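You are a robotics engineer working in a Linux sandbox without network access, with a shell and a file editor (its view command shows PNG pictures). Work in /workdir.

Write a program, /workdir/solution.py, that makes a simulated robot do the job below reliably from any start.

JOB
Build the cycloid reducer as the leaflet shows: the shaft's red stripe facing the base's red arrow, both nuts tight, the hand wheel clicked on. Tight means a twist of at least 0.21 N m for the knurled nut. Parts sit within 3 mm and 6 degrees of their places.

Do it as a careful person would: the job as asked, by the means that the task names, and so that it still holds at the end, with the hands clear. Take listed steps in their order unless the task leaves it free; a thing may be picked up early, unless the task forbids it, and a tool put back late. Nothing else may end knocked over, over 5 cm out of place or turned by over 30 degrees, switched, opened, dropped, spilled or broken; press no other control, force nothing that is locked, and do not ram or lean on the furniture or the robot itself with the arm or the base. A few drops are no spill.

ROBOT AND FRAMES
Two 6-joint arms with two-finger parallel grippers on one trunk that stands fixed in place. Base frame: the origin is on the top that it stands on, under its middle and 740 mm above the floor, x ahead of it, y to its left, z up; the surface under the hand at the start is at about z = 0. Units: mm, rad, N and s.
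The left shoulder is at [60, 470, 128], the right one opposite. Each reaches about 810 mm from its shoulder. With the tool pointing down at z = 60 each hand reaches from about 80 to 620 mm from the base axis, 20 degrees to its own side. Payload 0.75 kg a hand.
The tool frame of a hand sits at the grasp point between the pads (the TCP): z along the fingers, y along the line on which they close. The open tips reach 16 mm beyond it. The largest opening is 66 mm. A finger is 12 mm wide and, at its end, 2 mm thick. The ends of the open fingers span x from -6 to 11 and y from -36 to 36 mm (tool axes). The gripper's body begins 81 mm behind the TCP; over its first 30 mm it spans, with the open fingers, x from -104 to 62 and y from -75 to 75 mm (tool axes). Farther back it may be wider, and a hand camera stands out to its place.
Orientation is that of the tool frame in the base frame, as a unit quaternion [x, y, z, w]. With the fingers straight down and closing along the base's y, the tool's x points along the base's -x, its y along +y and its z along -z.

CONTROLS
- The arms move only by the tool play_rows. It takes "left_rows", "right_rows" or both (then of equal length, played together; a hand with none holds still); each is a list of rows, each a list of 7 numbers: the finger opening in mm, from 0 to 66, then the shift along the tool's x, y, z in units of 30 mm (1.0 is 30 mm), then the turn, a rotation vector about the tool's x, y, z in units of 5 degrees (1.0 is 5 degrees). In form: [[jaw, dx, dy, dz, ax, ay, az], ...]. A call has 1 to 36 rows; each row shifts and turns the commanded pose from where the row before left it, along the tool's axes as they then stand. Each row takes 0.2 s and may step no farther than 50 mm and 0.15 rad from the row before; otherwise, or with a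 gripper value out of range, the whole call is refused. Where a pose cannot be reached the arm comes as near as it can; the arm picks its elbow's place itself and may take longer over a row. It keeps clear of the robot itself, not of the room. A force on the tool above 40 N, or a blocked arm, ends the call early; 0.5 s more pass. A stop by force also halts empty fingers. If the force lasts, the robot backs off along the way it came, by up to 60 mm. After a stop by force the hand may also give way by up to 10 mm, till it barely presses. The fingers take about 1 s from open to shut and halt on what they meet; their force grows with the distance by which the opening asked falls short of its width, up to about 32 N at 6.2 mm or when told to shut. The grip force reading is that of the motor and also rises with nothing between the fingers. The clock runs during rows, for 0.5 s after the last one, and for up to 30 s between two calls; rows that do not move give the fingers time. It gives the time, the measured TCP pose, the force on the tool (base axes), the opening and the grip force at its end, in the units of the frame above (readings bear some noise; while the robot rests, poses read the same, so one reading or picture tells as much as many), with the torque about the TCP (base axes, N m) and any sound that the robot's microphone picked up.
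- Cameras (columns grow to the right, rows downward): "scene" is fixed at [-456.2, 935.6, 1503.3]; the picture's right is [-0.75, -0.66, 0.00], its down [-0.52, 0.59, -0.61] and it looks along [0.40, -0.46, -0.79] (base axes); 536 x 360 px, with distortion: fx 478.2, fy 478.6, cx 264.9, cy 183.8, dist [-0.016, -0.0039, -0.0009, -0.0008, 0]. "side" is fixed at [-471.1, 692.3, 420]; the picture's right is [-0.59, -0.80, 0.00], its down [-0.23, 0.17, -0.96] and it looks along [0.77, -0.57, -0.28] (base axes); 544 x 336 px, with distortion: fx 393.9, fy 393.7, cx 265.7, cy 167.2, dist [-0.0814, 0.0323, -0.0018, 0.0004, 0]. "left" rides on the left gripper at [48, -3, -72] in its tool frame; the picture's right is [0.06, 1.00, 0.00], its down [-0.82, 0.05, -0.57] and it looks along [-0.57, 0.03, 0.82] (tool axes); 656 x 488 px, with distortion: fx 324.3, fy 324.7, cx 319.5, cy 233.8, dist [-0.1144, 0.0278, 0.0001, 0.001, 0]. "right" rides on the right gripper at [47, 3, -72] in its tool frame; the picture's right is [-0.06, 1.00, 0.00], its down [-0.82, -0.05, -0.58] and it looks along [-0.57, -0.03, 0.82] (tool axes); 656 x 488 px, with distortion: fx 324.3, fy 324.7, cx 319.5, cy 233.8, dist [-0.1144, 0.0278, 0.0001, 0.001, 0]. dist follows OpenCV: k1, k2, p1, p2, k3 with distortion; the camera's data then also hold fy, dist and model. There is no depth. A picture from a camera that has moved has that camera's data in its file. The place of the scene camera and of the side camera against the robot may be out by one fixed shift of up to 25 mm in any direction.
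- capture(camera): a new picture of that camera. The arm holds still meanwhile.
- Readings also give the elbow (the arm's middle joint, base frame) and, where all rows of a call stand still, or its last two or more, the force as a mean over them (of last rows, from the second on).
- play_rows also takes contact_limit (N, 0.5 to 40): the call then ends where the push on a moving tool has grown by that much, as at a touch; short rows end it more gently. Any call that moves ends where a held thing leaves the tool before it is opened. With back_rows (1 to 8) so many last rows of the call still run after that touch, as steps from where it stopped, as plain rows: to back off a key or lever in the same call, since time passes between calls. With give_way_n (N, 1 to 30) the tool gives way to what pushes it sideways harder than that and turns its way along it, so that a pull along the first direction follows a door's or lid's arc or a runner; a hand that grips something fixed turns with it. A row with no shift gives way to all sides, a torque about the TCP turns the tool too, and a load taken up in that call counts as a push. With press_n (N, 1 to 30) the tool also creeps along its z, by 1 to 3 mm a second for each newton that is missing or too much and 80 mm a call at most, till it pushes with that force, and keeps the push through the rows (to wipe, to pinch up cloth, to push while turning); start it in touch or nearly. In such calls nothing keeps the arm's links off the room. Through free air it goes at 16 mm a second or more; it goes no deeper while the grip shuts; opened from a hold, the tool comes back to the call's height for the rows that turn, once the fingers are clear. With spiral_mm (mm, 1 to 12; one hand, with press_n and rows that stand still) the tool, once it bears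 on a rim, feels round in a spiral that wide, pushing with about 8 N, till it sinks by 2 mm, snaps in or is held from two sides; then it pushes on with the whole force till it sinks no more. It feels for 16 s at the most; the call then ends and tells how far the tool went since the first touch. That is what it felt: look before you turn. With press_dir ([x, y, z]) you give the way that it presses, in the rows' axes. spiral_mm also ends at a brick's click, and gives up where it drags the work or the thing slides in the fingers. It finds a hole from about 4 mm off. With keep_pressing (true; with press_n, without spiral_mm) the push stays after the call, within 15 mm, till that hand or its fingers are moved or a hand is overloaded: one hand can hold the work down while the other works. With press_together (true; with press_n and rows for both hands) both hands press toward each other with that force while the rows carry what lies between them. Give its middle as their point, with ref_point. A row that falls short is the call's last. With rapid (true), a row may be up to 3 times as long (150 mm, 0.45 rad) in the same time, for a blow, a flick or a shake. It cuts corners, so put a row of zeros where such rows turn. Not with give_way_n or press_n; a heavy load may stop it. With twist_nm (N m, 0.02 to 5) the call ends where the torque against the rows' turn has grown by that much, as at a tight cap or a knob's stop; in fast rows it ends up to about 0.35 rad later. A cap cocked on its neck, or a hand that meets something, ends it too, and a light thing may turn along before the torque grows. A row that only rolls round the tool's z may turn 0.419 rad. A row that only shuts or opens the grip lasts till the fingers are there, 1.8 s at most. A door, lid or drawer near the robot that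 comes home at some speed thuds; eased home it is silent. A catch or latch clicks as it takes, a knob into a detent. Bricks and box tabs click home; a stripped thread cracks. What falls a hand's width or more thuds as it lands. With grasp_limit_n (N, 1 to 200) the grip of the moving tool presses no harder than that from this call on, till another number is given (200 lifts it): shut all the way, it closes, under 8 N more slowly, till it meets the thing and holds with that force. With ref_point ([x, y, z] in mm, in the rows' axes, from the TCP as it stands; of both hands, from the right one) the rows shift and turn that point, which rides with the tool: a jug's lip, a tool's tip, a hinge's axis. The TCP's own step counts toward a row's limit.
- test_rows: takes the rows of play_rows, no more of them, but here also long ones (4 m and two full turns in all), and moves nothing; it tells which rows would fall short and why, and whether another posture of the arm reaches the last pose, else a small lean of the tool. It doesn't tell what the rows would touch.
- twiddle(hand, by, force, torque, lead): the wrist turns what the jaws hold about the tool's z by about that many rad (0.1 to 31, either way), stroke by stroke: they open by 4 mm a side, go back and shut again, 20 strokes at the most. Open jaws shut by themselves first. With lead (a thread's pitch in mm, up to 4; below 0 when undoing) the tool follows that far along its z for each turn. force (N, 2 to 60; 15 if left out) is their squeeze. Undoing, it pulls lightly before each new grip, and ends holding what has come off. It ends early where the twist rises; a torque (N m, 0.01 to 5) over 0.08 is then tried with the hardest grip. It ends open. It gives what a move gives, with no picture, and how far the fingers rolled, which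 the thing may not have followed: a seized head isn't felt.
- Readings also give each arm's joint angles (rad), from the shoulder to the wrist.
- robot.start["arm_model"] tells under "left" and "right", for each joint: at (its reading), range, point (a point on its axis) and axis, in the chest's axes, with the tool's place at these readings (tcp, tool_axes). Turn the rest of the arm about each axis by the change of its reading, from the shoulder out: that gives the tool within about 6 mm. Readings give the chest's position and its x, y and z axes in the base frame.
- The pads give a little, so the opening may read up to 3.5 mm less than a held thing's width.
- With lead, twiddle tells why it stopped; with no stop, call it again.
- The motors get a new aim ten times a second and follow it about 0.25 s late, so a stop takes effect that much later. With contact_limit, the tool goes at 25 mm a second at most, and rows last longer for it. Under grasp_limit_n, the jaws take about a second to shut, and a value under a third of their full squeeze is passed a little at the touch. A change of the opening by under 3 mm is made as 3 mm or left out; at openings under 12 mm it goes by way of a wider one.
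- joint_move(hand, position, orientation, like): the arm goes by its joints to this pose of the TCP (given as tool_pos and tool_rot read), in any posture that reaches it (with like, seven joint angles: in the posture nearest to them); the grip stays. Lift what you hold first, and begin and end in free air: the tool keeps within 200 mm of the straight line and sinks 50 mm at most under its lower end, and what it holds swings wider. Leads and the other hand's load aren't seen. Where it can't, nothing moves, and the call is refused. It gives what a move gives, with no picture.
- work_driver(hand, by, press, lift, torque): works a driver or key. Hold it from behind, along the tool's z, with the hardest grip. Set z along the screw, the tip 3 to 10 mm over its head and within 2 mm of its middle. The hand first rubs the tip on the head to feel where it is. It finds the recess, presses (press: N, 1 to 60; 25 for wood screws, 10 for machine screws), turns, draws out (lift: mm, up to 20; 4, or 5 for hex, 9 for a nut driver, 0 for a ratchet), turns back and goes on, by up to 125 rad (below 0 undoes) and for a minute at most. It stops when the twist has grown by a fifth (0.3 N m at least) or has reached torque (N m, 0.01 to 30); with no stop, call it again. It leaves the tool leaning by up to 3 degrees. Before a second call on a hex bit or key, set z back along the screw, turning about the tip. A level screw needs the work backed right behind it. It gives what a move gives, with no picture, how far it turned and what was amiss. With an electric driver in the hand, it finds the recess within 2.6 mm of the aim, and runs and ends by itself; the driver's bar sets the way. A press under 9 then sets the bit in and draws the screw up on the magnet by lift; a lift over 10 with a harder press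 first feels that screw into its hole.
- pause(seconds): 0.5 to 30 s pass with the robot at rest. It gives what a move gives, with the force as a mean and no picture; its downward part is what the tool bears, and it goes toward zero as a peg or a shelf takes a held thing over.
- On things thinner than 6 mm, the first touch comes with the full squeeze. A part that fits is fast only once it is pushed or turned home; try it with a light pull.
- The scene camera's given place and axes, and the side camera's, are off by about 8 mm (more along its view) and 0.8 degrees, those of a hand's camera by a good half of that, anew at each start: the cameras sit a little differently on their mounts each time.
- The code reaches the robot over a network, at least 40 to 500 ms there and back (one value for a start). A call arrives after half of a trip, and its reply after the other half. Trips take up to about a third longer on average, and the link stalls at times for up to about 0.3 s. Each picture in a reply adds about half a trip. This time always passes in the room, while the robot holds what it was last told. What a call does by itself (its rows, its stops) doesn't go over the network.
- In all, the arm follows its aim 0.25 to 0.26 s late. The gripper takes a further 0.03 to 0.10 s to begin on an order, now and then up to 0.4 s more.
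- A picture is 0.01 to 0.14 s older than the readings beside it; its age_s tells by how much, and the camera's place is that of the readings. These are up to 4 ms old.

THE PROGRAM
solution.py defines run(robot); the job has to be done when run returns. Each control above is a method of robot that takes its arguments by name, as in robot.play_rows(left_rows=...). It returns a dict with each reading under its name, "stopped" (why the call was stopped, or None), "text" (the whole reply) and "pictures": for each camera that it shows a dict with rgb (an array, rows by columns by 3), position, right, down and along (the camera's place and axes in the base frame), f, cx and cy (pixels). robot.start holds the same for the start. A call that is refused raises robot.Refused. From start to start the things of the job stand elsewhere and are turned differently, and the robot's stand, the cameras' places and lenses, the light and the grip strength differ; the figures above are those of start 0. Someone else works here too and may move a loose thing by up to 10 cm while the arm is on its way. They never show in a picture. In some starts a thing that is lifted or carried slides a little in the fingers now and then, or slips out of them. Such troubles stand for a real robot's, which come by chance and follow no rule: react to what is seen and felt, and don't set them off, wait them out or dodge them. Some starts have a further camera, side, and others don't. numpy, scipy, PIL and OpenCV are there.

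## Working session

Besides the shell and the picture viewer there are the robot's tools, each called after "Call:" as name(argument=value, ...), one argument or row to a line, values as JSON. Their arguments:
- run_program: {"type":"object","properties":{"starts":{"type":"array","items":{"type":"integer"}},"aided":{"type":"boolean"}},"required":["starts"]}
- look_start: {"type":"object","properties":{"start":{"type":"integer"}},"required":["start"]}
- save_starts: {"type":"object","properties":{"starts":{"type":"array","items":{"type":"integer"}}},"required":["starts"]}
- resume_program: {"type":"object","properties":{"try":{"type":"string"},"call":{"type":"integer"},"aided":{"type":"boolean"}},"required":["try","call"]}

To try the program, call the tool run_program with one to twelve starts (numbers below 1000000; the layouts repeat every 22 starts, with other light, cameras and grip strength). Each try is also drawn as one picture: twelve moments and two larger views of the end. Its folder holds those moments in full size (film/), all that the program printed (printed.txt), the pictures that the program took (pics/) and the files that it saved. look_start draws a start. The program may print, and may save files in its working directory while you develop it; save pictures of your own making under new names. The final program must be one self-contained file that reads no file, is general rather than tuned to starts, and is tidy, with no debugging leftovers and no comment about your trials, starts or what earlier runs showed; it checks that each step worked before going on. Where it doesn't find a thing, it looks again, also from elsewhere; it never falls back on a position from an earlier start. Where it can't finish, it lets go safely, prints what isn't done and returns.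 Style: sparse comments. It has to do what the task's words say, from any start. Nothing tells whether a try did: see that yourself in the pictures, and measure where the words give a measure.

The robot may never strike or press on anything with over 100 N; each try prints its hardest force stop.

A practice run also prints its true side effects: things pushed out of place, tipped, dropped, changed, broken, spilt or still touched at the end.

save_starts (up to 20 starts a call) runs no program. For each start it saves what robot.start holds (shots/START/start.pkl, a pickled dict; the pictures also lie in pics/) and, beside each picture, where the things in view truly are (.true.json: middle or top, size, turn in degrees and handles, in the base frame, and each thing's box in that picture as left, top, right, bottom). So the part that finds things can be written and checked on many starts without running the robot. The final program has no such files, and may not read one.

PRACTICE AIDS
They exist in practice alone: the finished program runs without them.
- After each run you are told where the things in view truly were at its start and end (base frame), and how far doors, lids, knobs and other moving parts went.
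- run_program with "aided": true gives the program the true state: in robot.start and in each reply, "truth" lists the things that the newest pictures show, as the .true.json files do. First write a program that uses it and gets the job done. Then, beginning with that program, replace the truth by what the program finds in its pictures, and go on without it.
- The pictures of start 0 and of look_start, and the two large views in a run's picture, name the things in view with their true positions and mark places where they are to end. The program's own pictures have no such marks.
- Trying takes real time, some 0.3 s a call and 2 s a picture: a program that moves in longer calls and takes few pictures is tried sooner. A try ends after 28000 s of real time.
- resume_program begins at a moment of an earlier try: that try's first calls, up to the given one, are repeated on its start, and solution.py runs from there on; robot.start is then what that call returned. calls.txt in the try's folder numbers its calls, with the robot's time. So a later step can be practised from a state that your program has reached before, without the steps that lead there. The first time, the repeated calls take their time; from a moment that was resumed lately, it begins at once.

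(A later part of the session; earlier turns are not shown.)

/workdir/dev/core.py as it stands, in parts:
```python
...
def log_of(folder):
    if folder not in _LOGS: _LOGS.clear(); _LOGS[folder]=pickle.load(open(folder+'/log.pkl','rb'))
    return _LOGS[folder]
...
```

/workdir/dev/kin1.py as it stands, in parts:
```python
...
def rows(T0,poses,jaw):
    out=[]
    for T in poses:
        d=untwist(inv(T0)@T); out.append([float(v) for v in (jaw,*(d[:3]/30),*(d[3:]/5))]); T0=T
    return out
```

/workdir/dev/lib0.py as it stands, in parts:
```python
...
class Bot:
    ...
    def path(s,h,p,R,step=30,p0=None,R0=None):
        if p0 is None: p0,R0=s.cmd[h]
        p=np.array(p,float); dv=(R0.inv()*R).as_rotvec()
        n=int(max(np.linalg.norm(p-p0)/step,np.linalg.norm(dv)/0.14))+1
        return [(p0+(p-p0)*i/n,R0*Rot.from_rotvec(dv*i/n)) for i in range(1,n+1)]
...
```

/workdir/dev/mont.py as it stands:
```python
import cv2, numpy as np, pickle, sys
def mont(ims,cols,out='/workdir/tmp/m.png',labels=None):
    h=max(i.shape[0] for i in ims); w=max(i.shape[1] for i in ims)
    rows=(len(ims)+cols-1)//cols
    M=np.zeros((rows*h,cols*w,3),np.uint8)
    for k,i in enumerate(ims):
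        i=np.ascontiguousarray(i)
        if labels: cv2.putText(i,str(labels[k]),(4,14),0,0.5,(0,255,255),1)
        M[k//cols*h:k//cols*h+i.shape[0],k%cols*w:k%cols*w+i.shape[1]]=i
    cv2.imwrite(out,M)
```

View /workdir/runs/016_start90/film.png

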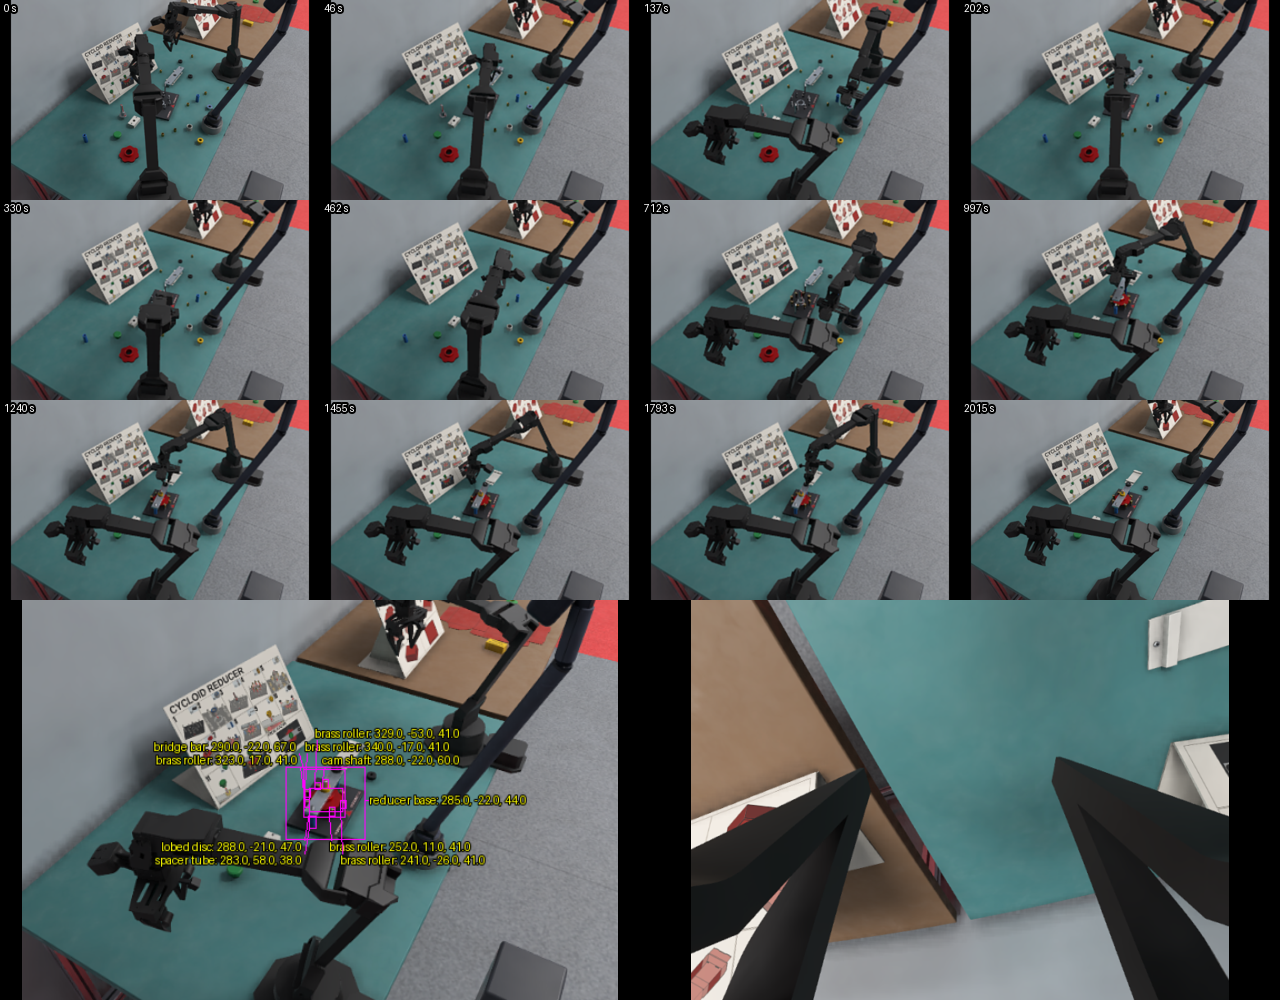

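```bash
cd /workdir; cat > tmp/a3.py <<'E'
import sys; sys.path.insert(0,'/workdir/dev')
from core import *
def show(s,a,b):
    f=s if isinstance(s,str) else f'runs/016_start{s}'; d=log_of(f); base=d.get('base',0)
    for n in range(a,b+1):
        l=d['log'][n-1-base]; r=l['r']; kw=l['kw']
        if l['name']=='capture': print(n,'capture'); continue
        h=kw.get('hand') or ('left' if 'left_rows' in kw else 'right'); rows=kw.get(h+'_rows',[[0]])
        print(n,l['name'],h,len(rows),'jaw',rows[0][0],rows[-1][0],{k:v for k,v in kw.items() if k in('twist_nm','press_n','spiral_mm')},np.array(r[h+'_tool_pos']),'q5',r[h+'_joint angles'][-1],'gap',r[h+'_finger_gap'],'gf',r[h+'_grip_force'],'F',r[h+'_force'],'T',r[h+'_wrist_torque'],r['heard'] if 'heard' in r else '',(r['stopped'] or '')[:110])
if __name__=='__main__': show(sys.argv[1] if '/' in sys.argv[1] else int(sys.argv[1]),int(sys.argv[2]),int(sys.argv[3]))
E
python tmp/a3.py 90 456 468; python tmp/a3.py 99 478 512; awk -F'[][]' '$2>=440 && $2<=512' runs/016_start99/notes.txt | grep -v "settle\|  base" | cut -c1-200
```

```text
456 play_rows right 9 jaw 0.0 0.0 {'twist_nm': 0.3} [310.1 -89.8  95.1] q5 2.491 gap 26.4 gf 22.1 F [-0.6, -1.9, 0.1] T [-0.04, 0.15, 0.06]  
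457 capture
458 play_rows right 1 jaw 36.0 36.0 {} [310.  -89.6  95.3] q5 2.494 gap 36.2 gf 0.1 F [-0.8, -1.7, -3.2] T [-0.04, -0.07, 0.03]  
459 play_rows right 14 jaw 36.0 36.0 {} [309.7 -89.6  95.7] q5 -2.74 gap 36.2 gf 0.0 F [0.9, 2.0, -1.5] T [-0.2, 0.09, 0.02]  
460 play_rows right 36 jaw 0.0 0.0 {'twist_nm': 0.3} [310.6 -89.9  95.1] q5 1.419 gap 26.4 gf 21.6 F [3.3, 4.4, 0.0] T [-0.1, 0.15, 0.04]  
461 play_rows right 9 jaw 0.0 0.0 {'twist_nm': 0.3} [310.3 -90.   94.9] q5 2.494 gap 26.4 gf 22.1 F [0.0, -2.1, 0.7] T [0.19, -0.05, 0.08]  
462 capture
463 play_rows right 1 jaw 36.0 36.0 {} [310.2 -89.8  95.1] q5 2.498 gap 36.2 gf 0.0 F [-1.6, -2.0, -2.2] T [-0.05, -0.13, -0.01]  
464 play_rows right 14 jaw 36.0 36.0 {} [310.  -89.1  95.7] q5 -2.737 gap 36.2 gf 0.0 F [5.3, 9.6, 2.2] T [-0.36, 0.25, -0.01]  
465 play_rows right 36 jaw 0.0 0.0 {'twist_nm': 0.3} [ 313.7 -101.3   95.3] q5 -0.796 gap 19.7 gf 21.9 F [-2.3, -5.5, 0.9] T [-0.17, 0.23, -0.05]  stopped in row 19 (right hand): the torque grew by the amount asked; the commanded pose is now the measured on
466 joint_move right 1 jaw 0 0 {} [ 313.8 -101.8   95.5] q5 -0.794 gap 18.6 gf 22.2 F [-2.6, -3.7, -0.2] T [0.4, -0.15, 0.03]  
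467 play_rows right 6 jaw 0.0 0.0 {} [ 315.7 -100.2  112.5] q5 -0.794 gap 0.0 gf 16.2 F [-4.6, -5.1, -2.9] T [0.36, -0.18, 0.01]  stopped in row 3 (right hand): the held thing left the tool; the commanded pose is now the measured one
468 joint_move right 1 jaw 0 0 {} [ 315.9 -100.7  112.6] q5 -0.796 gap 0.0 gf 16.5 F [4.4, 6.7, 0.7] T [-0.33, 0.11, -0.02]  
478 play_rows left 1 jaw 36.0 36.0 {} [287.9 172.5  94.7] q5 -2.499 gap 36.3 gf 0.0 F [-1.3, 0.2, -3.9] T [-0.26, -0.15, 0.1]  
479 play_rows left 14 jaw 36.0 36.0 {} [287.6 173.   95.2] q5 2.738 gap 36.3 gf 0.0 F [0.4, 0.1, -2.5] T [-0.1, 0.07, 0.05]  
480 play_rows left 4 jaw 36.0 36.0 {} [288.5 171.9  99.7] q5 2.737 gap 36.3 gf 0.0 F [1.3, -3.2, -0.1] T [0.15, 0.22, 0.05]  
481 play_rows left 36 jaw 0.0 0.0 {'twist_nm': 0.3} [288.2 173.   99.1] q5 -1.428 gap 26.2 gf 21.3 F [-2.0, 1.7, 0.6] T [0.34, 0.16, -0.02]  
482 play_rows left 9 jaw 0.0 0.0 {'twist_nm': 0.3} [288.6 172.2  98.8] q5 -2.491 gap 26.2 gf 20.5 F [0.8, -2.2, -0.3] T [0.25, 0.3, 0.07]  
483 capture
484 play_rows left 1 jaw 36.0 36.0 {} [288.7 172.2  98.9] q5 -2.496 gap 36.3 gf 0.0 F [0.6, -1.0, -1.5] T [-0.03, 0.12, 0.06]  
485 play_rows left 14 jaw 36.0 36.0 {} [288.6 172.6  99.1] q5 2.744 gap 36.3 gf 0.1 F [-1.1, 0.9, -2.8] T [-0.12, -0.08, 0.01]  
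486 play_rows left 36 jaw 0.0 0.0 {'twist_nm': 0.3} [278.5 175.   99.2] q5 0.621 gap 22.4 gf 20.8 F [-1.1, 0.6, 1.3] T [-0.14, -0.19, -0.12]  stopped in row 20 (left hand): the torque grew by the amount asked; the commanded pose is now the measured one
487 capture
488 joint_move left 1 jaw 0 0 {} [278.5 175.   99.2] q5 0.625 gap 22.4 gf 20.7 F [4.0, -1.9, -1.4] T [-0.07, 0.14, 0.08]  
489 play_rows left 1 jaw 0.0 0.0 {} [276.  176.3  99.3] q5 0.595 gap 17.5 gf 20.8 F [-0.3, 0.8, 1.9] T [-0.31, -0.12, 0.06]  
490 play_rows left 1 jaw 0.0 0.0 {} [275.1 176.7  99.4] q5 0.572 gap 15.6 gf 21.1 F [-3.5, 4.3, 0.4] T [-0.36, -0.06, 0.11]  
491 play_rows left 1 jaw 0.0 0.0 {} [274.9 177.2  99.5] q5 0.534 gap 14.6 gf 20.9 F [0.2, 0.4, 5.9] T [-0.11, -0.15, 0.11]  
492 play_rows left 1 jaw 0.0 0.0 {} [274.8 177.6  99.6] q5 0.518 gap 14.6 gf 20.6 F [-0.8, 1.0, 3.9] T [-0.22, -0.03, 0.25]  
493 play_rows left 1 jaw 0.0 0.0 {} [274.5 178.1  99.8] q5 0.482 gap 13.1 gf 20.6 F [-1.7, 3.3, 4.5] T [-0.38, -0.01, 0.15]  
494 play_rows left 1 jaw 0.0 0.0 {} [274.7 178.9  99.8] q5 0.445 gap 12.0 gf 20.5 F [-3.0, 5.5, 6.7] T [-0.29, -0.14, 0.16]  
495 play_rows left 1 jaw 0.0 0.0 {} [274.8 179.4  99.8] q5 0.419 gap 11.0 gf 21.1 F [-6.1, 7.6, 5.2] T [-0.26, -0.19, 0.12]  
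496 play_rows left 1 jaw 0.0 0.0 {} [274.6 179.8  99.7] q5 0.389 gap 10.3 gf 21.2 F [0.5, 0.9, 11.0] T [0.29, 0.26, 0.06]  
497 play_rows left 1 jaw 0.0 0.0 {} [274.7 180.2  99.7] q5 0.361 gap 9.3 gf 21.0 F [-3.7, 7.5, 9.5] T [-0.2, -0.11, 0.18]  
498 play_rows left 1 jaw 0.0 0.0 {} [274.9 180.6  99.9] q5 0.333 gap 8.9 gf 21.3 F [-2.2, 7.1, 9.3] T [-0.2, 0.0, 0.23]  
499 play_rows left 1 jaw 0.0 0.0 {} [274.4 181.2 100.2] q5 0.298 gap 6.1 gf 21.1 F [-7.2, 11.2, 6.7] T [-0.32, -0.05, 0.23]  
500 play_rows left 1 jaw 0.0 0.0 {} [276.  184.  100.3] q5 0.279 gap 0.0 gf 15.9 F [0.6, 0.9, -0.8] T [-0.02, -0.03, -0.04]  stopped in row 1 (left hand): the held thing left the tool; the commanded pose is now the measured one
501 joint_move left 1 jaw 0 0 {} [275.5 184.6 100.2] q5 0.281 gap 0.0 gf 15.4 F [-0.2, 0.1, -2.8] T [-0.12, -0.06, 0.04]  
502 play_rows left 1 jaw 0.0 0.0 {} [275.  184.2 100.2] q5 0.255 gap 0.0 gf 15.2 F [-1.2, 0.8, -4.0] T [-0.29, -0.1, 0.08]  
503 play_rows left 1 jaw 0.0 0.0 {} [275.  184.1 100.3] q5 0.22 gap 0.0 gf 15.0 F [-0.3, 0.3, -3.5] T [-0.13, -0.21, 0.0]  
504 play_rows left 1 jaw 0.0 0.0 {} [275.4 184.3 100.4] q5 0.197 gap 0.0 gf 15.5 F [-0.8, 0.7, -1.6] T [-0.02, 0.04, 0.04]  
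505 play_rows left 1 jaw 36.0 36.0 {} [274.7 183.8 100.5] q5 0.187 gap 35.9 gf 0.0 F [1.4, -1.5, -0.5] T [0.09, 0.15, 0.04]  
506 play_rows left 7 jaw 36.0 36.0 {} [260.9 168.  102.6] q5 2.724 gap 33.8 gf 0.0 F [-10.5, -14.4, -4.3] T [-0.69, -0.22, -0.15]  
507 play_rows left 4 jaw 36.0 36.0 {} [261.6 169.7 102.5] q5 2.693 gap 31.7 gf 0.0 F [-17.5, -4.6, 3.7] T [-0.09, 0.03, 0.07]  
508 play_rows left 4 jaw 36.0 36.0 {} [262.  169.6 102.4] q5 2.698 gap 31.2 gf 0.0 F [-16.0, -9.2, 8.3] T [0.25, -0.06, -0.02]  
509 play_rows left 36 jaw 0.0 0.0 {'twist_nm': 0.3} [274.3 181.7 101.9] q5 -1.421 gap 0.0 gf 16.4 F [-11.4, 9.6, 6.0] T [-0.37, -0.04, 0.34]  
510 play_rows left 9 jaw 0.0 0.0 {'twist_nm': 0.3} [274.4 187.9 101.6] q5 -2.496 gap 0.0 gf 16.5 F [-12.2, 14.1, 13.4] T [0.18, 0.19, 0.2]  
511 play_rows left 6 jaw 0.0 0.0 {} [274.6 188.4 121.5] q5 -2.501 gap 0.0 gf 16.0 F [0.0, 0.3, -1.5] T [-0.16, -0.07, 0.06]  
512 play_rows left 28 jaw 66.0 66.0 {} [267.2 190.1 251. ] q5 0.01 gap 65.9 gf 0.1 F [-2.6, 1.9, -4.5] T [-0.21, -0.03, 0.04]  
[441]   miss [-0.19  0.89 -1.67 -0.08 -0.06  0.24] gap 26.4 force 21.3
[443]   held [-0.02 -0.03 -0.49 -0.11  3.88  0.  ] 0.76 50
[443]   foot [ -0.34   0.21 101.04] [1.3, -0.9, -0.6]
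[443]   lined up [ -0.34   0.21 101.04] cost -2.7
[446]   held [-0.23  0.   -0.1  -0.15 -3.29  0.  ] 0.88 50
[446]   foot [-0.81  0.32 82.11] [1.5, -1.6, -2.7]
[448]   stroke True 2.5 0.06 None
[449]   held [ 0.02 -0.03  0.14  0.14 -0.23  0.  ] 0.78 50
[449]   foot [ 0.12  0.04 82.32] [1.1, 0.7, -2.1]
[456]   stroke True 2.49 0.05 None
[457]   held [-0.68 -0.03 -2.67  0.07 -0.12  0.  ] 0.76 46
[457]   foot [ 0.61  0.15 79.24] [-2.9, 3.0, -1.0]
[460]   stroke True 2.49 0.05 None
[461]   held [-0.13 -0.05 -0.42  0.15 -0.99  0.  ] 0.78 46
[461]   foot [ 0.54 -0.01 78.06] [2.3, -1.7, -0.2]
[464]   stroke True 2.49 0.08 None
[465]   held [-0.27 -0.01 -0.21 -0.03  0.04  0.  ] 0.67 46
[465]   foot [ 0.71  0.08 77.04] [3.4, -5.4, -0.6]
[468]   stroke True 2.49 0.15 None
[469]   held [-0.29 -0.06 -0.39  0.08 -0.49  0.  ] 0.7 46
[469]   foot [ 0.61  0.27 76.11] [-1.9, 2.4, -0.5]
[472]   stroke True 2.49 0.13 None
[473]   held [-0.31 -0.01 -0.39  0.11 -0.59  0.  ] 0.81 47
[473]   foot [ 0.6   0.1  75.09] [-3.7, 4.1, -4.6]
[476]   stroke True 2.49 0.12 None
[477]   held [-0.23 -0.02 -0.24  0.16  0.01  0.  ] 0.68 47
[477]   foot [ 0.86  0.07 74.18] [-4.3, 5.4, -4.9]
[482]   stroke True 2.49 0.07 None
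[483]   held [-0.08  0.03 -0.18  0.15 -1.27  0.  ] 0.72 50
[483]   foot [ 0.68  0.34 73.31] [0.8, -2.2, -0.3]
[486]   stroke False -0.62 -0.12 None
[487]   held [ 9.64 -0.06  0.8   0.07  2.48  0.  ] 0.73 45
[487]   foot [ 0.29 -0.7  72.72] [-1.1, 0.6, 1.3]
[504]   tighten [0, 0.06, 0.11, 0.11, 0.25, 0.15, 0.16, 0.12, 0.06, 0.18, 0.23, 0.23, -0.04, 0.08, 0.0, 0.04]
[510]   stroke True 2.5 0.2 None
[510] TROUBLE the nut slipped out of the fingers
[510] == state 510
```

```bash
cd /workdir; awk -F'[][]' '$2>=360 && $2<=450' runs/016_start107/notes.txt | grep -v "settle\|  base\|held" | cut -c1-200; python tmp/a3.py 107 405 447 | grep -v capture | cut -c1-260
```

```text
[361]   foot [-0.38 -0.21 62.29] [-3.8, 10.1, -5.3]
[363] == state 363
[366] pick nut right [45.  0.] off [-1.07 -1.23  0.58] score 0.86 0.86
[370]   miss [-0.19  0.15  0.4   0.11  0.01 -0.18] gap 26.2 force 20.8
[372]   foot [ 2.07 -0.9  99.8 ] [0.4, 0.2, -1.9]
[372]   lined up [ 2.07 -0.9  99.8 ] cost 0.4
[378]   foot [ 0.82  0.   80.87] [5.2, 8.0, 0.6]
[380]   stroke True 2.48 0.0 None
[381]   foot [ 0.29  0.75 78.6 ] [2.6, 3.1, -4.8]
[386]   stroke True 2.49 0.02 None
[387]   foot [-0.44  0.45 77.95] [1.1, 2.8, -1.6]
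[392]   stroke True 2.49 0.06 None
[393]   foot [-0.55 -0.23 77.12] [1.8, 3.7, 0.7]
[396]   stroke True 2.49 0.1 None
[397]   foot [-0.61 -0.38 75.96] [2.2, 3.9, 0.1]
[400]   stroke True 2.49 0.04 None
[401]   foot [-0.72  0.01 75.05] [5.1, 7.9, -0.6]
[404]   stroke True 2.48 0.09 None
[405]   foot [-1.    0.14 73.69] [2.8, 5.2, 0.5]
[410]   stroke True 2.49 0.01 None
[411]   foot [-1.55  0.26 72.9 ] [-1.7, -2.4, -0.3]
[414]   stroke False -0.47 -0.15 None
[415]   foot [ 6.2  -0.38 77.94] [-0.1, -1.0, 0.8]
[423] == state 423
[423] relay 4.22 1000.0 [120. -40.]
[425] pick nut right [30.  0.] off [ 0.46 -0.49  0.75] score 0.77 0.79
[430]   miss [-0.42  0.07 -0.1  -0.09 -0.54 -0.04] gap 26.4 force 21.3
[435]   set down [ 1.72 -0.38  1.84] [3.3, 8.8, 9.7]
[438] == state 438
[442] pick nut left [270.   0.] off [ 0.05 -1.35  1.58] score 0.75 0.74
[447]   miss [ 1.31 -0.2  -0.89  0.09 -0.39 -0.11] gap 27.0 force 21.1
[450]   foot [-7.94 -0.38 98.18] [-2.6, 5.2, -3.2]
[450]   lined up [-7.94 -0.38 98.18] cost -1.7
406 play_rows right 1 jaw 36.0 36.0 {} [269.5 -99.8  93.5] q5 2.487 gap 36.2 gf 0.0 F [-0.8, -0.7, -0.2] T [0.05, -0.06, 0.01]  
407 play_rows right 14 jaw 36.0 36.0 {} [ 269.  -100.4   93.8] q5 -2.742 gap 36.2 gf 0.2 F [1.2, -0.4, -3.1] T [0.08, 0.04, -0.03]  
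408 play_rows right 4 jaw 36.0 36.0 {} [269.8 -99.8  97.9] q5 -2.745 gap 36.2 gf 0.0 F [3.6, 6.4, 1.6] T [-0.31, 0.25, 0.04]  
409 play_rows right 36 jaw 0.0 0.0 {'twist_nm': 0.3} [269.5 -99.8  97. ] q5 1.415 gap 26.4 gf 20.9 F [0.0, -1.3, 0.5] T [-0.16, 0.05, 0.05]  
410 play_rows right 9 jaw 0.0 0.0 {'twist_nm': 0.3} [269.6 -99.7  96.8] q5 2.485 gap 26.4 gf 21.1 F [-1.7, -2.4, -0.3] T [0.23, -0.1, 0.01]  
412 play_rows right 1 jaw 36.0 36.0 {} [269.6 -99.7  96.8] q5 2.489 gap 36.2 gf 0.0 F [-1.8, -0.9, 0.8] T [0.03, -0.04, 0.0]  
413 play_rows right 14 jaw 36.0 36.0 {} [ 269.4 -100.    96.7] q5 -2.744 gap 36.2 gf 0.1 F [6.3, 11.1, 1.4] T [-0.3, 0.12, 0.06]  
414 play_rows right 36 jaw 0.0 0.0 {'twist_nm': 0.3} [ 269.1 -109.6   96.6] q5 -0.466 gap 23.0 gf 20.8 F [-0.1, -1.0, 0.8] T [0.22, -0.1, -0.15]  stopped in row 21 (right hand): the torque grew by the amount asked; the commanded pose is now the measured on
416 play_rows right 1 jaw 36.0 36.0 {} [ 269.3 -109.8   96.6] q5 -0.475 gap 35.8 gf 0.0 F [-0.1, -2.1, -0.2] T [0.09, -0.12, 0.0]  
417 joint_move right 1 jaw 0 0 {} [ 268.9 -110.5   96.7] q5 -0.478 gap 35.8 gf 0.1 F [-2.6, -2.6, -3.2] T [0.33, -0.29, -0.02]  
418 play_rows right 6 jaw 36.0 36.0 {} [ 283.2 -113.2   99.3] q5 -2.717 gap 35.2 gf 0.2 F [16.1, 9.1, -0.4] T [-0.11, -0.09, -0.37]  
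419 play_rows right 4 jaw 36.0 36.0 {} [ 282.6 -113.3   98.8] q5 -2.697 gap 34.0 gf 0.0 F [13.9, 7.9, 3.8] T [-0.43, 0.01, -0.04]  
420 play_rows right 4 jaw 36.0 36.0 {} [ 282.6 -113.4   98.9] q5 -2.697 gap 34.4 gf 0.0 F [5.1, -7.0, -7.5] T [0.22, -0.59, -0.11]  
421 play_rows right 1 jaw 0.0 0.0 {} [ 272.7 -105.3  100.3] q5 -2.705 gap 0.0 gf 14.4 F [7.3, 9.0, -0.3] T [0.42, -0.21, -0.11]  
422 play_rows right 3 jaw 0.0 36.0 {} [ 281.3 -112.6  101.1] q5 -2.71 gap 34.4 gf 0.1 F [7.2, -3.1, 0.8] T [-0.4, -0.01, 0.01]  
423 play_rows right 6 jaw 36.0 36.0 {} [ 278.7 -111.6  128.3] q5 -2.714 gap 36.0 gf 0.1 F [5.4, 10.0, 2.5] T [-0.35, 0.23, 0.02]  
424 play_rows right 32 jaw 66.0 66.0 {} [ 262.4 -383.4   61.7] q5 -0.126 gap 66.0 gf 0.1 F [-1.0, -1.7, -2.6] T [0.03, 0.2, -0.05]  
426 play_rows right 5 jaw 42.0 42.0 {} [ 261.9 -383.3   39.5] q5 -0.131 gap 42.0 gf 0.0 F [0.7, -2.3, -4.2] T [-0.04, -0.13, 0.07]  
427 play_rows right 4 jaw 42.0 42.0 {} [ 263.5 -382.7   39.6] q5 -0.129 gap 42.0 gf 0.1 F [4.2, 1.1, 0.2] T [-0.11, 0.13, 0.04]  
428 play_rows right 6 jaw 42.0 42.0 {} [ 263.4 -385.4   20.6] q5 -0.134 gap 42.0 gf 0.0 F [0.6, -0.2, -3.8] T [-0.02, -0.14, 0.05]  
429 play_rows right 4 jaw 42.0 42.0 {} [ 265.2 -383.7   22.8] q5 -0.134 gap 42.0 gf 0.1 F [-3.5, -0.2, -0.6] T [0.01, -0.19, 0.03]  
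430 play_rows right 1 jaw 0.0 0.0 {} [ 265.4 -384.1   22.8] q5 -0.134 gap 26.4 gf 21.3 F [-0.4, 0.8, 0.7] T [-0.03, -0.06, 0.09]  
431 play_rows right 36 jaw 0.0 0.0 {} [117.4 -48.   50.9] q5 -2.51 gap 26.4 gf 21.6 F [1.1, 4.7, 6.9] T [-0.44, 0.03, 0.02]  
432 play_rows right 4 jaw 0.0 0.0 {} [119.2 -48.2  34.4] q5 -2.506 gap 26.4 gf 21.0 F [-1.2, -8.0, -3.4] T [0.18, 0.04, -0.03]  
434 play_rows right 7 jaw 0.0 0.0 {} [124.1 -46.   25.5] q5 -2.55 gap 26.4 gf 20.9 F [2.7, 9.6, 1.1] T [-0.42, 0.14, 0.07]  
435 play_rows right 5 jaw 0.0 0.0 {'press_n': 2} [124.  -45.9  25.4] q5 -2.548 gap 26.4 gf 20.7 F [3.3, 8.8, 9.7] T [-0.53, 0.14, -0.03]  
436 joint_move right 1 jaw 0 0 {} [124.1 -45.9  25.4] q5 -2.548 gap 26.4 gf 20.9 F [1.4, 2.1, -2.1] T [0.21, -0.08, -0.03]  
437 play_rows right 3 jaw 0.0 40.0 {} [124.  -45.9  25.5] q5 -2.548 gap 40.2 gf 0.1 F [0.3, 3.3, -1.9] T [0.23, -0.03, -0.01]  
438 play_rows right 6 jaw 40.0 40.0 {} [123.5 -47.1  49.8] q5 -2.536 gap 40.2 gf 0.0 F [2.2, 8.7, -0.4] T [-0.44, 0.02, 0.06]  
439 play_rows right 36 jaw 40.0 66.0 {} [ 319.8 -500.6  223. ] q5 -0.25 gap 66.0 gf 0.1 F [13.2, -0.9, 3.4] T [0.03, -0.45, 0.0]  
440 play_rows right 8 jaw 66.0 66.0 {} [ 290.8 -540.1  238.4] q5 0.0 gap 66.0 gf 0.0 F [-3.4, 1.1, -4.4] T [-0.14, -0.1, -0.02]  
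441 play_rows left 33 jaw 66.0 66.0 {} [116.6 -41.1  61.6] q5 -0.056 gap 66.0 gf 0.0 F [-0.5, -4.9, -0.2] T [0.34, -0.07, 0.03]  
443 play_rows left 5 jaw 42.0 42.0 {} [118.5 -43.   41.5] q5 -0.058 gap 41.8 gf 0.0 F [-2.0, 15.9, -3.6] T [-0.37, -0.12, -0.03]  
444 play_rows left 6 jaw 42.0 42.0 {} [117.8 -41.8  21.3] q5 -0.058 gap 41.8 gf 0.2 F [0.2, -0.4, -1.6] T [0.21, 0.09, 0.01]  
445 play_rows left 4 jaw 42.0 42.0 {} [118.7 -42.2  20.5] q5 -0.058 gap 41.8 gf 0.1 F [2.0, -18.1, 0.0] T [0.29, -0.05, -0.04]  
446 play_rows left 4 jaw 42.0 42.0 {} [118.7 -42.5  23.7] q5 -0.058 gap 41.8 gf 0.1 F [2.0, -15.3, 0.8] T [0.37, -0.06, -0.05]  
447 play_rows left 1 jaw 0.0 0.0 {} [118.2 -41.9  23.6] q5 -0.059 gap 27.0 gf 21.1 F [0.2, 5.1, 0.2] T [-0.31, 0.02, 0.01]  
```

```bash
cd /workdir; for s in 94 95 99 100 101 103 104 107; do for n in $(grep tighten runs/016_start$s/notes.txt | awk -F'[][]' '{print $2}'); do echo "== $s $n"; python tmp/a3.py $s $((n-6)) $((n+1)) | grep -v "capture\|joint_move" | cut -c1-215 | sed 's/play_rows //; s/stopped in//'; done; done 2>&1 | head -120
```

```text
== 94 465
460 right 1 jaw 36.0 36.0 {} [ 303.2 -154.2   92.6] q5 2.498 gap 36.0 gf 0.1 F [-2.5, -4.4, -4.9] T [0.2, 0.0, 0.01]  
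461 right 14 jaw 36.0 36.0 {} [ 302.8 -154.5   93.2] q5 -2.737 gap 36.0 gf 0.1 F [-1.2, -3.2, -4.9] T [0.32, -0.11, -0.09]  
462 right 36 jaw 0.0 0.0 {'twist_nm': 0.3} [ 302.5 -153.8   92.9] q5 -1.412 gap 26.2 gf 33.1 F [0.2, 0.6, 1.1] T [-0.11, 0.04, -0.36]   row 13 (right hand): the torque grew by the amount asked; t
465 right 1 jaw 0.0 0.0 {} [ 302.5 -153.7   92.9] q5 -1.414 gap 26.2 gf 33.3 F [0.5, -1.1, -1.2] T [0.1, -0.01, 0.43]  
466 right 1 jaw 36.0 36.0 {} [ 302.4 -153.6   93.1] q5 -1.384 gap 36.0 gf 0.1 F [0.2, 0.1, -2.9] T [0.09, -0.16, 0.11]  
== 94 539
533 left 14 jaw 36.0 36.0 {} [241.9  -6.5  95.3] q5 2.737 gap 36.0 gf 0.0 F [-0.3, 2.0, -3.5] T [-0.25, -0.05, 0.01]  
534 left 4 jaw 36.0 36.0 {} [243.7  -8.5 100.8] q5 2.742 gap 36.0 gf 0.0 F [6.1, -12.8, 4.4] T [0.28, 0.14, 0.03]  
535 left 4 jaw 36.0 36.0 {} [241.2  -6.8  96.3] q5 2.733 gap 36.0 gf 0.2 F [-3.0, 9.1, -4.3] T [-0.31, -0.09, 0.01]  
536 left 36 jaw 0.0 0.0 {'twist_nm': 0.3} [242.4  -7.3  96.2] q5 1.314 gap 26.2 gf 33.1 F [-0.2, 4.3, -0.4] T [-0.39, 0.0, -0.35]   row 14 (left hand): the torque grew by the amount asked; the co
539 left 1 jaw 0.0 0.0 {} [242.4  -7.3  96.2] q5 1.316 gap 26.2 gf 33.2 F [1.7, -6.8, 0.6] T [0.26, 0.01, 0.4]  
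540 left 1 jaw 36.0 36.0 {} [242.4  -7.3  96.2] q5 1.293 gap 36.0 gf 0.0 F [3.2, -6.1, 1.3] T [0.22, 0.06, 0.02]  
== 95 423
417 right 1 jaw 36.0 36.0 {} [266.8 -49.3  92.7] q5 2.494 gap 36.0 gf 0.0 F [0.2, 1.3, -2.3] T [0.09, -0.17, 0.09]  
418 right 14 jaw 36.0 36.0 {} [266.6 -49.6  92.7] q5 -2.749 gap 36.0 gf 0.1 F [2.1, 5.2, -1.4] T [0.03, 0.02, -0.04]  
419 right 4 jaw 36.0 36.0 {} [266.9 -49.5  95.4] q5 -2.751 gap 36.0 gf 0.0 F [4.0, 8.7, 1.0] T [-0.25, 0.2, 0.01]  
420 right 36 jaw 0.0 0.0 {'twist_nm': 0.3} [267.  -49.2  95.2] q5 -0.942 gap 26.0 gf 33.3 F [-1.4, -3.0, 0.0] T [0.01, -0.09, -0.41]   row 17 (right hand): the torque grew by the amount asked; th
423 right 1 jaw 0.0 0.0 {} [267.  -49.2  95.2] q5 -0.942 gap 26.0 gf 32.8 F [-1.6, -4.4, -1.4] T [0.41, -0.06, 0.41]  
424 right 1 jaw 36.0 36.0 {} [266.7 -49.8  95.3] q5 -0.911 gap 36.0 gf 0.0 F [1.8, 5.9, 0.2] T [-0.31, 0.23, -0.05]  
== 95 477
471 right 1 jaw 36.0 36.0 {} [ 295.8 -205.3   92.4] q5 2.505 gap 35.6 gf 0.1 F [1.2, 1.1, -3.9] T [0.22, -0.13, 0.03]  
472 right 14 jaw 36.0 36.0 {} [ 296.2 -206.1   93.1] q5 -2.744 gap 35.6 gf 0.1 F [-2.8, -2.7, -5.6] T [0.28, -0.17, -0.08]  
473 right 4 jaw 36.0 36.0 {} [ 296.1 -204.3   92.5] q5 -2.737 gap 35.6 gf 0.0 F [0.1, -1.0, -2.1] T [0.24, -0.09, -0.02]  
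474 right 36 jaw 0.0 0.0 {'twist_nm': 0.3} [ 296.3 -207.7   92.1] q5 -1.218 gap 26.0 gf 33.1 F [0.8, 1.8, 1.1] T [-0.16, -0.07, -0.31]   row 15 (right hand): the torque grew by the amount asked; 
477 right 1 jaw 0.0 0.0 {} [ 296.3 -207.7   92.1] q5 -1.215 gap 26.0 gf 32.9 F [0.0, -0.2, -4.9] T [0.31, -0.11, 0.32]  
478 right 1 jaw 36.0 36.0 {} [ 296.1 -207.9   92.2] q5 -1.192 gap 36.0 gf 0.1 F [-2.2, -1.3, -3.0] T [0.26, -0.13, -0.02]  
== 99 410
404 right 1 jaw 36.0 36.0 {} [325.6  10.8  98.5] q5 2.501 gap 35.9 gf 0.1 F [9.7, 17.1, 2.9] T [0.02, 0.07, 0.01]  
405 right 14 jaw 36.0 36.0 {} [324.7   9.8  98.3] q5 -2.745 gap 35.9 gf 0.0 F [-0.1, -0.6, -2.5] T [-0.08, -0.06, 0.01]  
406 right 4 jaw 36.0 36.0 {} [326.1  12.5  99.8] q5 -2.751 gap 35.9 gf 0.1 F [10.0, 16.6, 5.0] T [-0.22, 0.26, 0.04]  
407 right 36 jaw 0.0 0.0 {'twist_nm': 0.3} [325.6   9.4  98.1] q5 -0.733 gap 26.8 gf 20.9 F [-4.2, -8.3, -0.5] T [0.26, -0.08, -0.1]   row 19 (right hand): the torque grew by the amount asked; th
410 right 1 jaw 0.0 0.0 {} [325.7   9.3  98.1] q5 -0.733 gap 26.6 gf 21.6 F [8.5, 14.6, 3.9] T [-0.12, 0.23, 0.34]  
411 right 1 jaw 36.0 36.0 {} [325.8   9.5  98.1] q5 -0.707 gap 36.7 gf 0.0 F [9.1, 15.6, 4.0] T [-0.21, 0.28, 0.07]  
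== 99 504
498 left 1 jaw 0.0 0.0 {} [274.9 180.6  99.9] q5 0.333 gap 8.9 gf 21.3 F [-2.2, 7.1, 9.3] T [-0.2, 0.0, 0.23]  
499 left 1 jaw 0.0 0.0 {} [274.4 181.2 100.2] q5 0.298 gap 6.1 gf 21.1 F [-7.2, 11.2, 6.7] T [-0.32, -0.05, 0.23]  
500 left 1 jaw 0.0 0.0 {} [276.  184.  100.3] q5 0.279 gap 0.0 gf 15.9 F [0.6, 0.9, -0.8] T [-0.02, -0.03, -0.04]   row 1 (left hand): the held thing left the tool; the commanded pose is now the 
502 left 1 jaw 0.0 0.0 {} [275.  184.2 100.2] q5 0.255 gap 0.0 gf 15.2 F [-1.2, 0.8, -4.0] T [-0.29, -0.1, 0.08]  
503 left 1 jaw 0.0 0.0 {} [275.  184.1 100.3] q5 0.22 gap 0.0 gf 15.0 F [-0.3, 0.3, -3.5] T [-0.13, -0.21, 0.0]  
504 left 1 jaw 0.0 0.0 {} [275.4 184.3 100.4] q5 0.197 gap 0.0 gf 15.5 F [-0.8, 0.7, -1.6] T [-0.02, 0.04, 0.04]  
505 left 1 jaw 36.0 36.0 {} [274.7 183.8 100.5] q5 0.187 gap 35.9 gf 0.0 F [1.4, -1.5, -0.5] T [0.09, 0.15, 0.04]  
== 100 414
409 right 1 jaw 36.0 36.0 {} [263.5 -89.6  92.1] q5 2.492 gap 35.9 gf 0.2 F [1.2, 3.0, 0.9] T [-0.25, 0.16, 0.02]  
410 right 14 jaw 36.0 36.0 {} [263.6 -89.6  92.3] q5 -2.737 gap 35.9 gf 0.1 F [2.6, 3.2, -1.0] T [0.21, -0.01, -0.05]  
411 right 36 jaw 0.0 0.0 {'twist_nm': 0.3} [263.2 -89.5  92.2] q5 -1.384 gap 26.0 gf 32.6 F [1.5, 3.2, 3.5] T [-0.27, 0.12, -0.31]   row 14 (right hand): the torque grew by the amount asked; the 
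414 right 1 jaw 0.0 0.0 {} [263.2 -89.5  92.2] q5 -1.384 gap 26.0 gf 32.8 F [0.6, 1.1, 0.2] T [0.12, -0.04, 0.4]  
415 right 1 jaw 36.0 36.0 {} [263.1 -89.7  92.3] q5 -1.354 gap 36.1 gf 0.2 F [0.8, 0.0, -1.4] T [0.28, -0.12, 0.02]  
== 100 483
478 left 1 jaw 36.0 36.0 {} [251.3  75.4  95.7] q5 -2.499 gap 36.1 gf 0.1 F [2.4, -6.0, 0.2] T [0.28, 0.04, -0.03]  
479 left 14 jaw 36.0 36.0 {} [251.7  75.4  96.7] q5 2.742 gap 36.1 gf 0.0 F [-2.3, 2.7, -3.5] T [-0.28, -0.24, -0.04]  
480 left 36 jaw 0.0 0.0 {'twist_nm': 0.3} [249.9  75.8  96.3] q5 1.197 gap 26.0 gf 33.0 F [-2.4, 4.4, 0.1] T [-0.27, -0.27, -0.24]   row 15 (left hand): the torque grew by the amount asked; the c
483 left 1 jaw 0.0 0.0 {} [249.8  75.8  96.3] q5 1.196 gap 26.0 gf 32.8 F [-1.5, 2.7, 0.9] T [-0.22, -0.22, 0.4]  
484 left 1 jaw 36.0 36.0 {} [249.5  75.6  96.5] q5 1.171 gap 36.1 gf 0.0 F [-3.0, 8.5, -4.6] T [-0.26, -0.24, -0.01]  
== 101 385
380 right 1 jaw 36.0 36.0 {} [269.5  12.4  92. ] q5 2.501 gap 36.0 gf 0.0 F [8.4, 19.5, 3.1] T [-0.41, 0.19, 0.01]  
381 right 14 jaw 36.0 36.0 {} [268.9  11.9  92.9] q5 -2.747 gap 36.0 gf 0.0 F [4.5, 12.4, 2.0] T [-0.42, 0.21, -0.03]  
382 right 36 jaw 0.0 0.0 {'twist_nm': 0.3} [270.7  10.3  92.7] q5 -1.288 gap 26.2 gf 32.6 F [2.5, 6.0, 4.0] T [-0.14, 0.16, -0.27]   row 14 (right hand): the torque grew by the amount asked; the 
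385 right 1 jaw 0.0 0.0 {} [270.7  10.3  92.7] q5 -1.292 gap 26.2 gf 32.5 F [-0.9, -3.5, 0.2] T [0.23, -0.29, 0.44]  
386 right 1 jaw 36.0 36.0 {} [271.   10.2  92.8] q5 -1.262 gap 36.0 gf 0.1 F [-1.4, -3.0, -1.9] T [0.14, -0.13, 0.05]  
== 101 445
439 left 1 jaw 36.0 36.0 {} [288.3 170.5  92.3] q5 -2.498 gap 36.0 gf 0.0 F [3.9, -4.9, -1.4] T [-0.16, 0.01, 0.0]  
440 left 14 jaw 36.0 36.0 {} [288.2 170.7  92.7] q5 2.738 gap 36.0 gf 0.1 F [-0.5, 1.9, -3.8] T [-0.33, -0.27, -0.04]  
441 left 36 jaw 0.0 0.0 {'twist_nm': 0.3} [288.4 170.6  92.7] q5 1.143 gap 26.2 gf 32.8 F [1.5, 1.4, 0.8] T [-0.09, 0.03, -0.36]   row 16 (left hand): the torque grew by the amount asked; the com
444 left 1 jaw 0.0 0.0 {} [288.3 170.6  92.7] q5 1.141 gap 26.2 gf 33.4 F [5.4, -4.8, -1.6] T [-0.23, -0.29, 0.31]  
445 left 1 jaw 0.0 0.0 {} [288.2 170.5  92.7] q5 1.117 gap 26.2 gf 33.3 F [4.1, -5.5, -0.9] T [-0.38, -0.37, 0.33]  
446 left 1 jaw 36.0 36.0 {} [287.7 170.8  92.6] q5 1.086 gap 36.0 gf 0.1 F [4.4, -5.4, -2.9] T [-0.33, -0.19, 0.02]  
== 103 397
391 right 1 jaw 36.0 36.0 {} [ 231.2 -118.    96.9] q5 2.492 gap 36.0 gf 0.1 F [-0.9, 0.6, -4.1] T [0.2, -0.22, -0.01]  
392 right 14 jaw 36.0 36.0 {} [ 231.5 -118.4   97.3] q5 -2.744 gap 36.0 gf 0.0 F [2.6, 4.5, -0.7] T [-0.29, 0.18, 0.01]  
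393 right 4 jaw 36.0 36.0 {} [ 230.6 -117.4   97.5] q5 -2.742 gap 36.0 gf 0.1 F [-0.4, 0.5, -2.6] T [0.01, -0.09, 0.04]  
394 right 36 jaw 0.0 0.0 {'twist_nm': 0.3} [ 231.3 -117.8   97.3] q5 -0.705 gap 26.0 gf 33.0 F [-1.6, -1.2, 0.8] T [0.31, -0.02, -0.3]   row 19 (right hand): the torque grew by the amount asked; 
397 right 1 jaw 0.0 0.0 {} [ 231.3 -117.8   97.3] q5 -0.703 gap 26.0 gf 33.0 F [5.0, 5.5, 0.7] T [-0.23, 0.21, 0.48]  
398 right 1 jaw 36.0 36.0 {} [ 231.  -117.6   97.4] q5 -0.679 gap 36.0 gf 0.1 F [3.8, 4.6, 0.2] T [-0.22, 0.02, 0.06]  
== 103 451
446 right 1 jaw 36.0 36.0 {} [228.8  40.4  98.4] q5 2.499 gap 36.0 gf 0.1 F [-2.7, -10.0, -5.3] T [0.27, -0.08, -0.01]  
447 right 14 jaw 36.0 36.0 {} [229.1  41.6  99.8] q5 -2.735 gap 36.0 gf 0.1 F [5.7, 17.8, 4.2] T [-0.34, 0.08, 0.02]  
448 right 36 jaw 0.0 0.0 {'twist_nm': 0.3} [229.4  40.5  99.3] q5 -0.094 gap 26.0 gf 32.8 F [-1.3, -2.5, -0.4] T [0.09, -0.11, -0.32]   row 24 (right hand): the torque grew by the amount asked; t
451 right 1 jaw 0.0 0.0 {} [229.4  40.5  99.4] q5 -0.091 gap 26.0 gf 33.2 F [-0.1, -3.3, -0.3] T [-0.03, 0.25, 0.41]  
452 right 1 jaw 36.0 36.0 {} [229.2  41.2  99.4] q5 -0.068 gap 36.0 gf 0.1 F [2.4, 8.0, 0.8] T [-0.32, 0.03, 0.05]  
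== 104 388
383 right 1 jaw 36.0 36.0 {} [252.9 -71.5  96.9] q5 2.499 gap 36.0 gf 0.1 F [0.1, 2.5, -1.6] T [-0.06, -0.06, 0.02]  
384 right 14 jaw 36.0 36.0 {} [253.2 -71.6  97.2] q5 -2.742 gap 36.0 gf 0.1 F [2.4, 6.1, -1.2] T [0.01, -0.01, -0.01]  
385 right 36 jaw 0.0 0.0 {'twist_nm': 0.3} [253.4 -72.1  97.1] q5 -1.148 gap 26.1 gf 30.8 F [-4.1, -6.1, 0.2] T [0.37, -0.3, -0.25]   row 16 (right hand): the torque grew by the amount asked; the
388 right 1 jaw 0.0 0.0 {} [253.5 -72.1  97.1] q5 -1.152 gap 26.1 gf 30.8 F [3.7, 7.0, 0.6] T [-0.37, 0.14, 0.46]  
389 right 1 jaw 36.0 36.0 {} [253.6 -72.1  97.2] q5 -1.117 gap 36.0 gf 0.0 F [-0.5, -0.7, -1.6] T [-0.16, 0.0, 0.0]  
== 104 464
459 left 1 jaw 36.0 36.0 {} [253.8 104.3  96.2] q5 -2.496 gap 36.0 gf 0.1 F [0.2, 1.3, -2.3] T [-0.14, -0.04, 0.08]  
460 left 14 jaw 36.0 36.0 {} [253.2 103.7  97. ] q5 2.737 gap 36.0 gf 0.0 F [-1.9, 5.7, -3.7] T [-0.23, -0.04, 0.0]  
461 left 36 jaw 0.0 0.0 {'twist_nm': 0.3} [252.3 104.6  97. ] q5 1.094 gap 26.1 gf 31.2 F [0.4, 1.2, -0.5] T [-0.13, 0.05, -0.23]   row 16 (left hand): the torque grew by the amount asked; the co
464 left 1 jaw 0.0 0.0 {} [252.3 104.6  97. ] q5 1.098 gap 26.1 gf 31.0 F [-1.5, 2.9, 0.4] T [-0.3, -0.11, 0.46]  
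465 left 1 jaw 36.0 36.0 {} [252.2 104.5  97.1] q5 1.068 gap 36.0 gf 0.1 F [-1.4, 2.4, -2.9] T [-0.3, -0.03, 0.07]  
== 107 501
496 left 1 jaw 36.0 36.0 {} [265.2  59.6  95.2] q5 -2.498 gap 36.0 gf 0.0 F [-2.3, 2.5, -2.8] T [-0.09, -0.13, 0.02]  
497 left 14 jaw 36.0 36.0 {} [265.6  59.4  95.5] q5 2.744 gap 36.0 gf 0.1 F [-2.5, 2.6, -1.2] T [-0.01, -0.04, -0.01]  
498 left 36 jaw 0.0 0.0 {'twist_nm': 0.3} [265.7  59.5  95.3] q5 0.288 gap 26.4 gf 21.1 F [3.1, -6.8, 2.8] T [0.28, 0.29, -0.19]   row 23 (left hand): the torque grew by the amount asked; the com
501 left 1 jaw 0.0 0.0 {} [265.7  59.5  95.3] q5 0.288 gap 26.4 gf 21.1 F [0.1, -1.4, -0.1] T [-0.24, 0.06, 0.44]  
502 left 1 jaw 36.0 36.0 {} [265.8  59.6  95.3] q5 0.267 gap 36.2 gf 0.0 F [0.8, -2.4, 0.9] T [0.01, 0.12, 0.06]  
```

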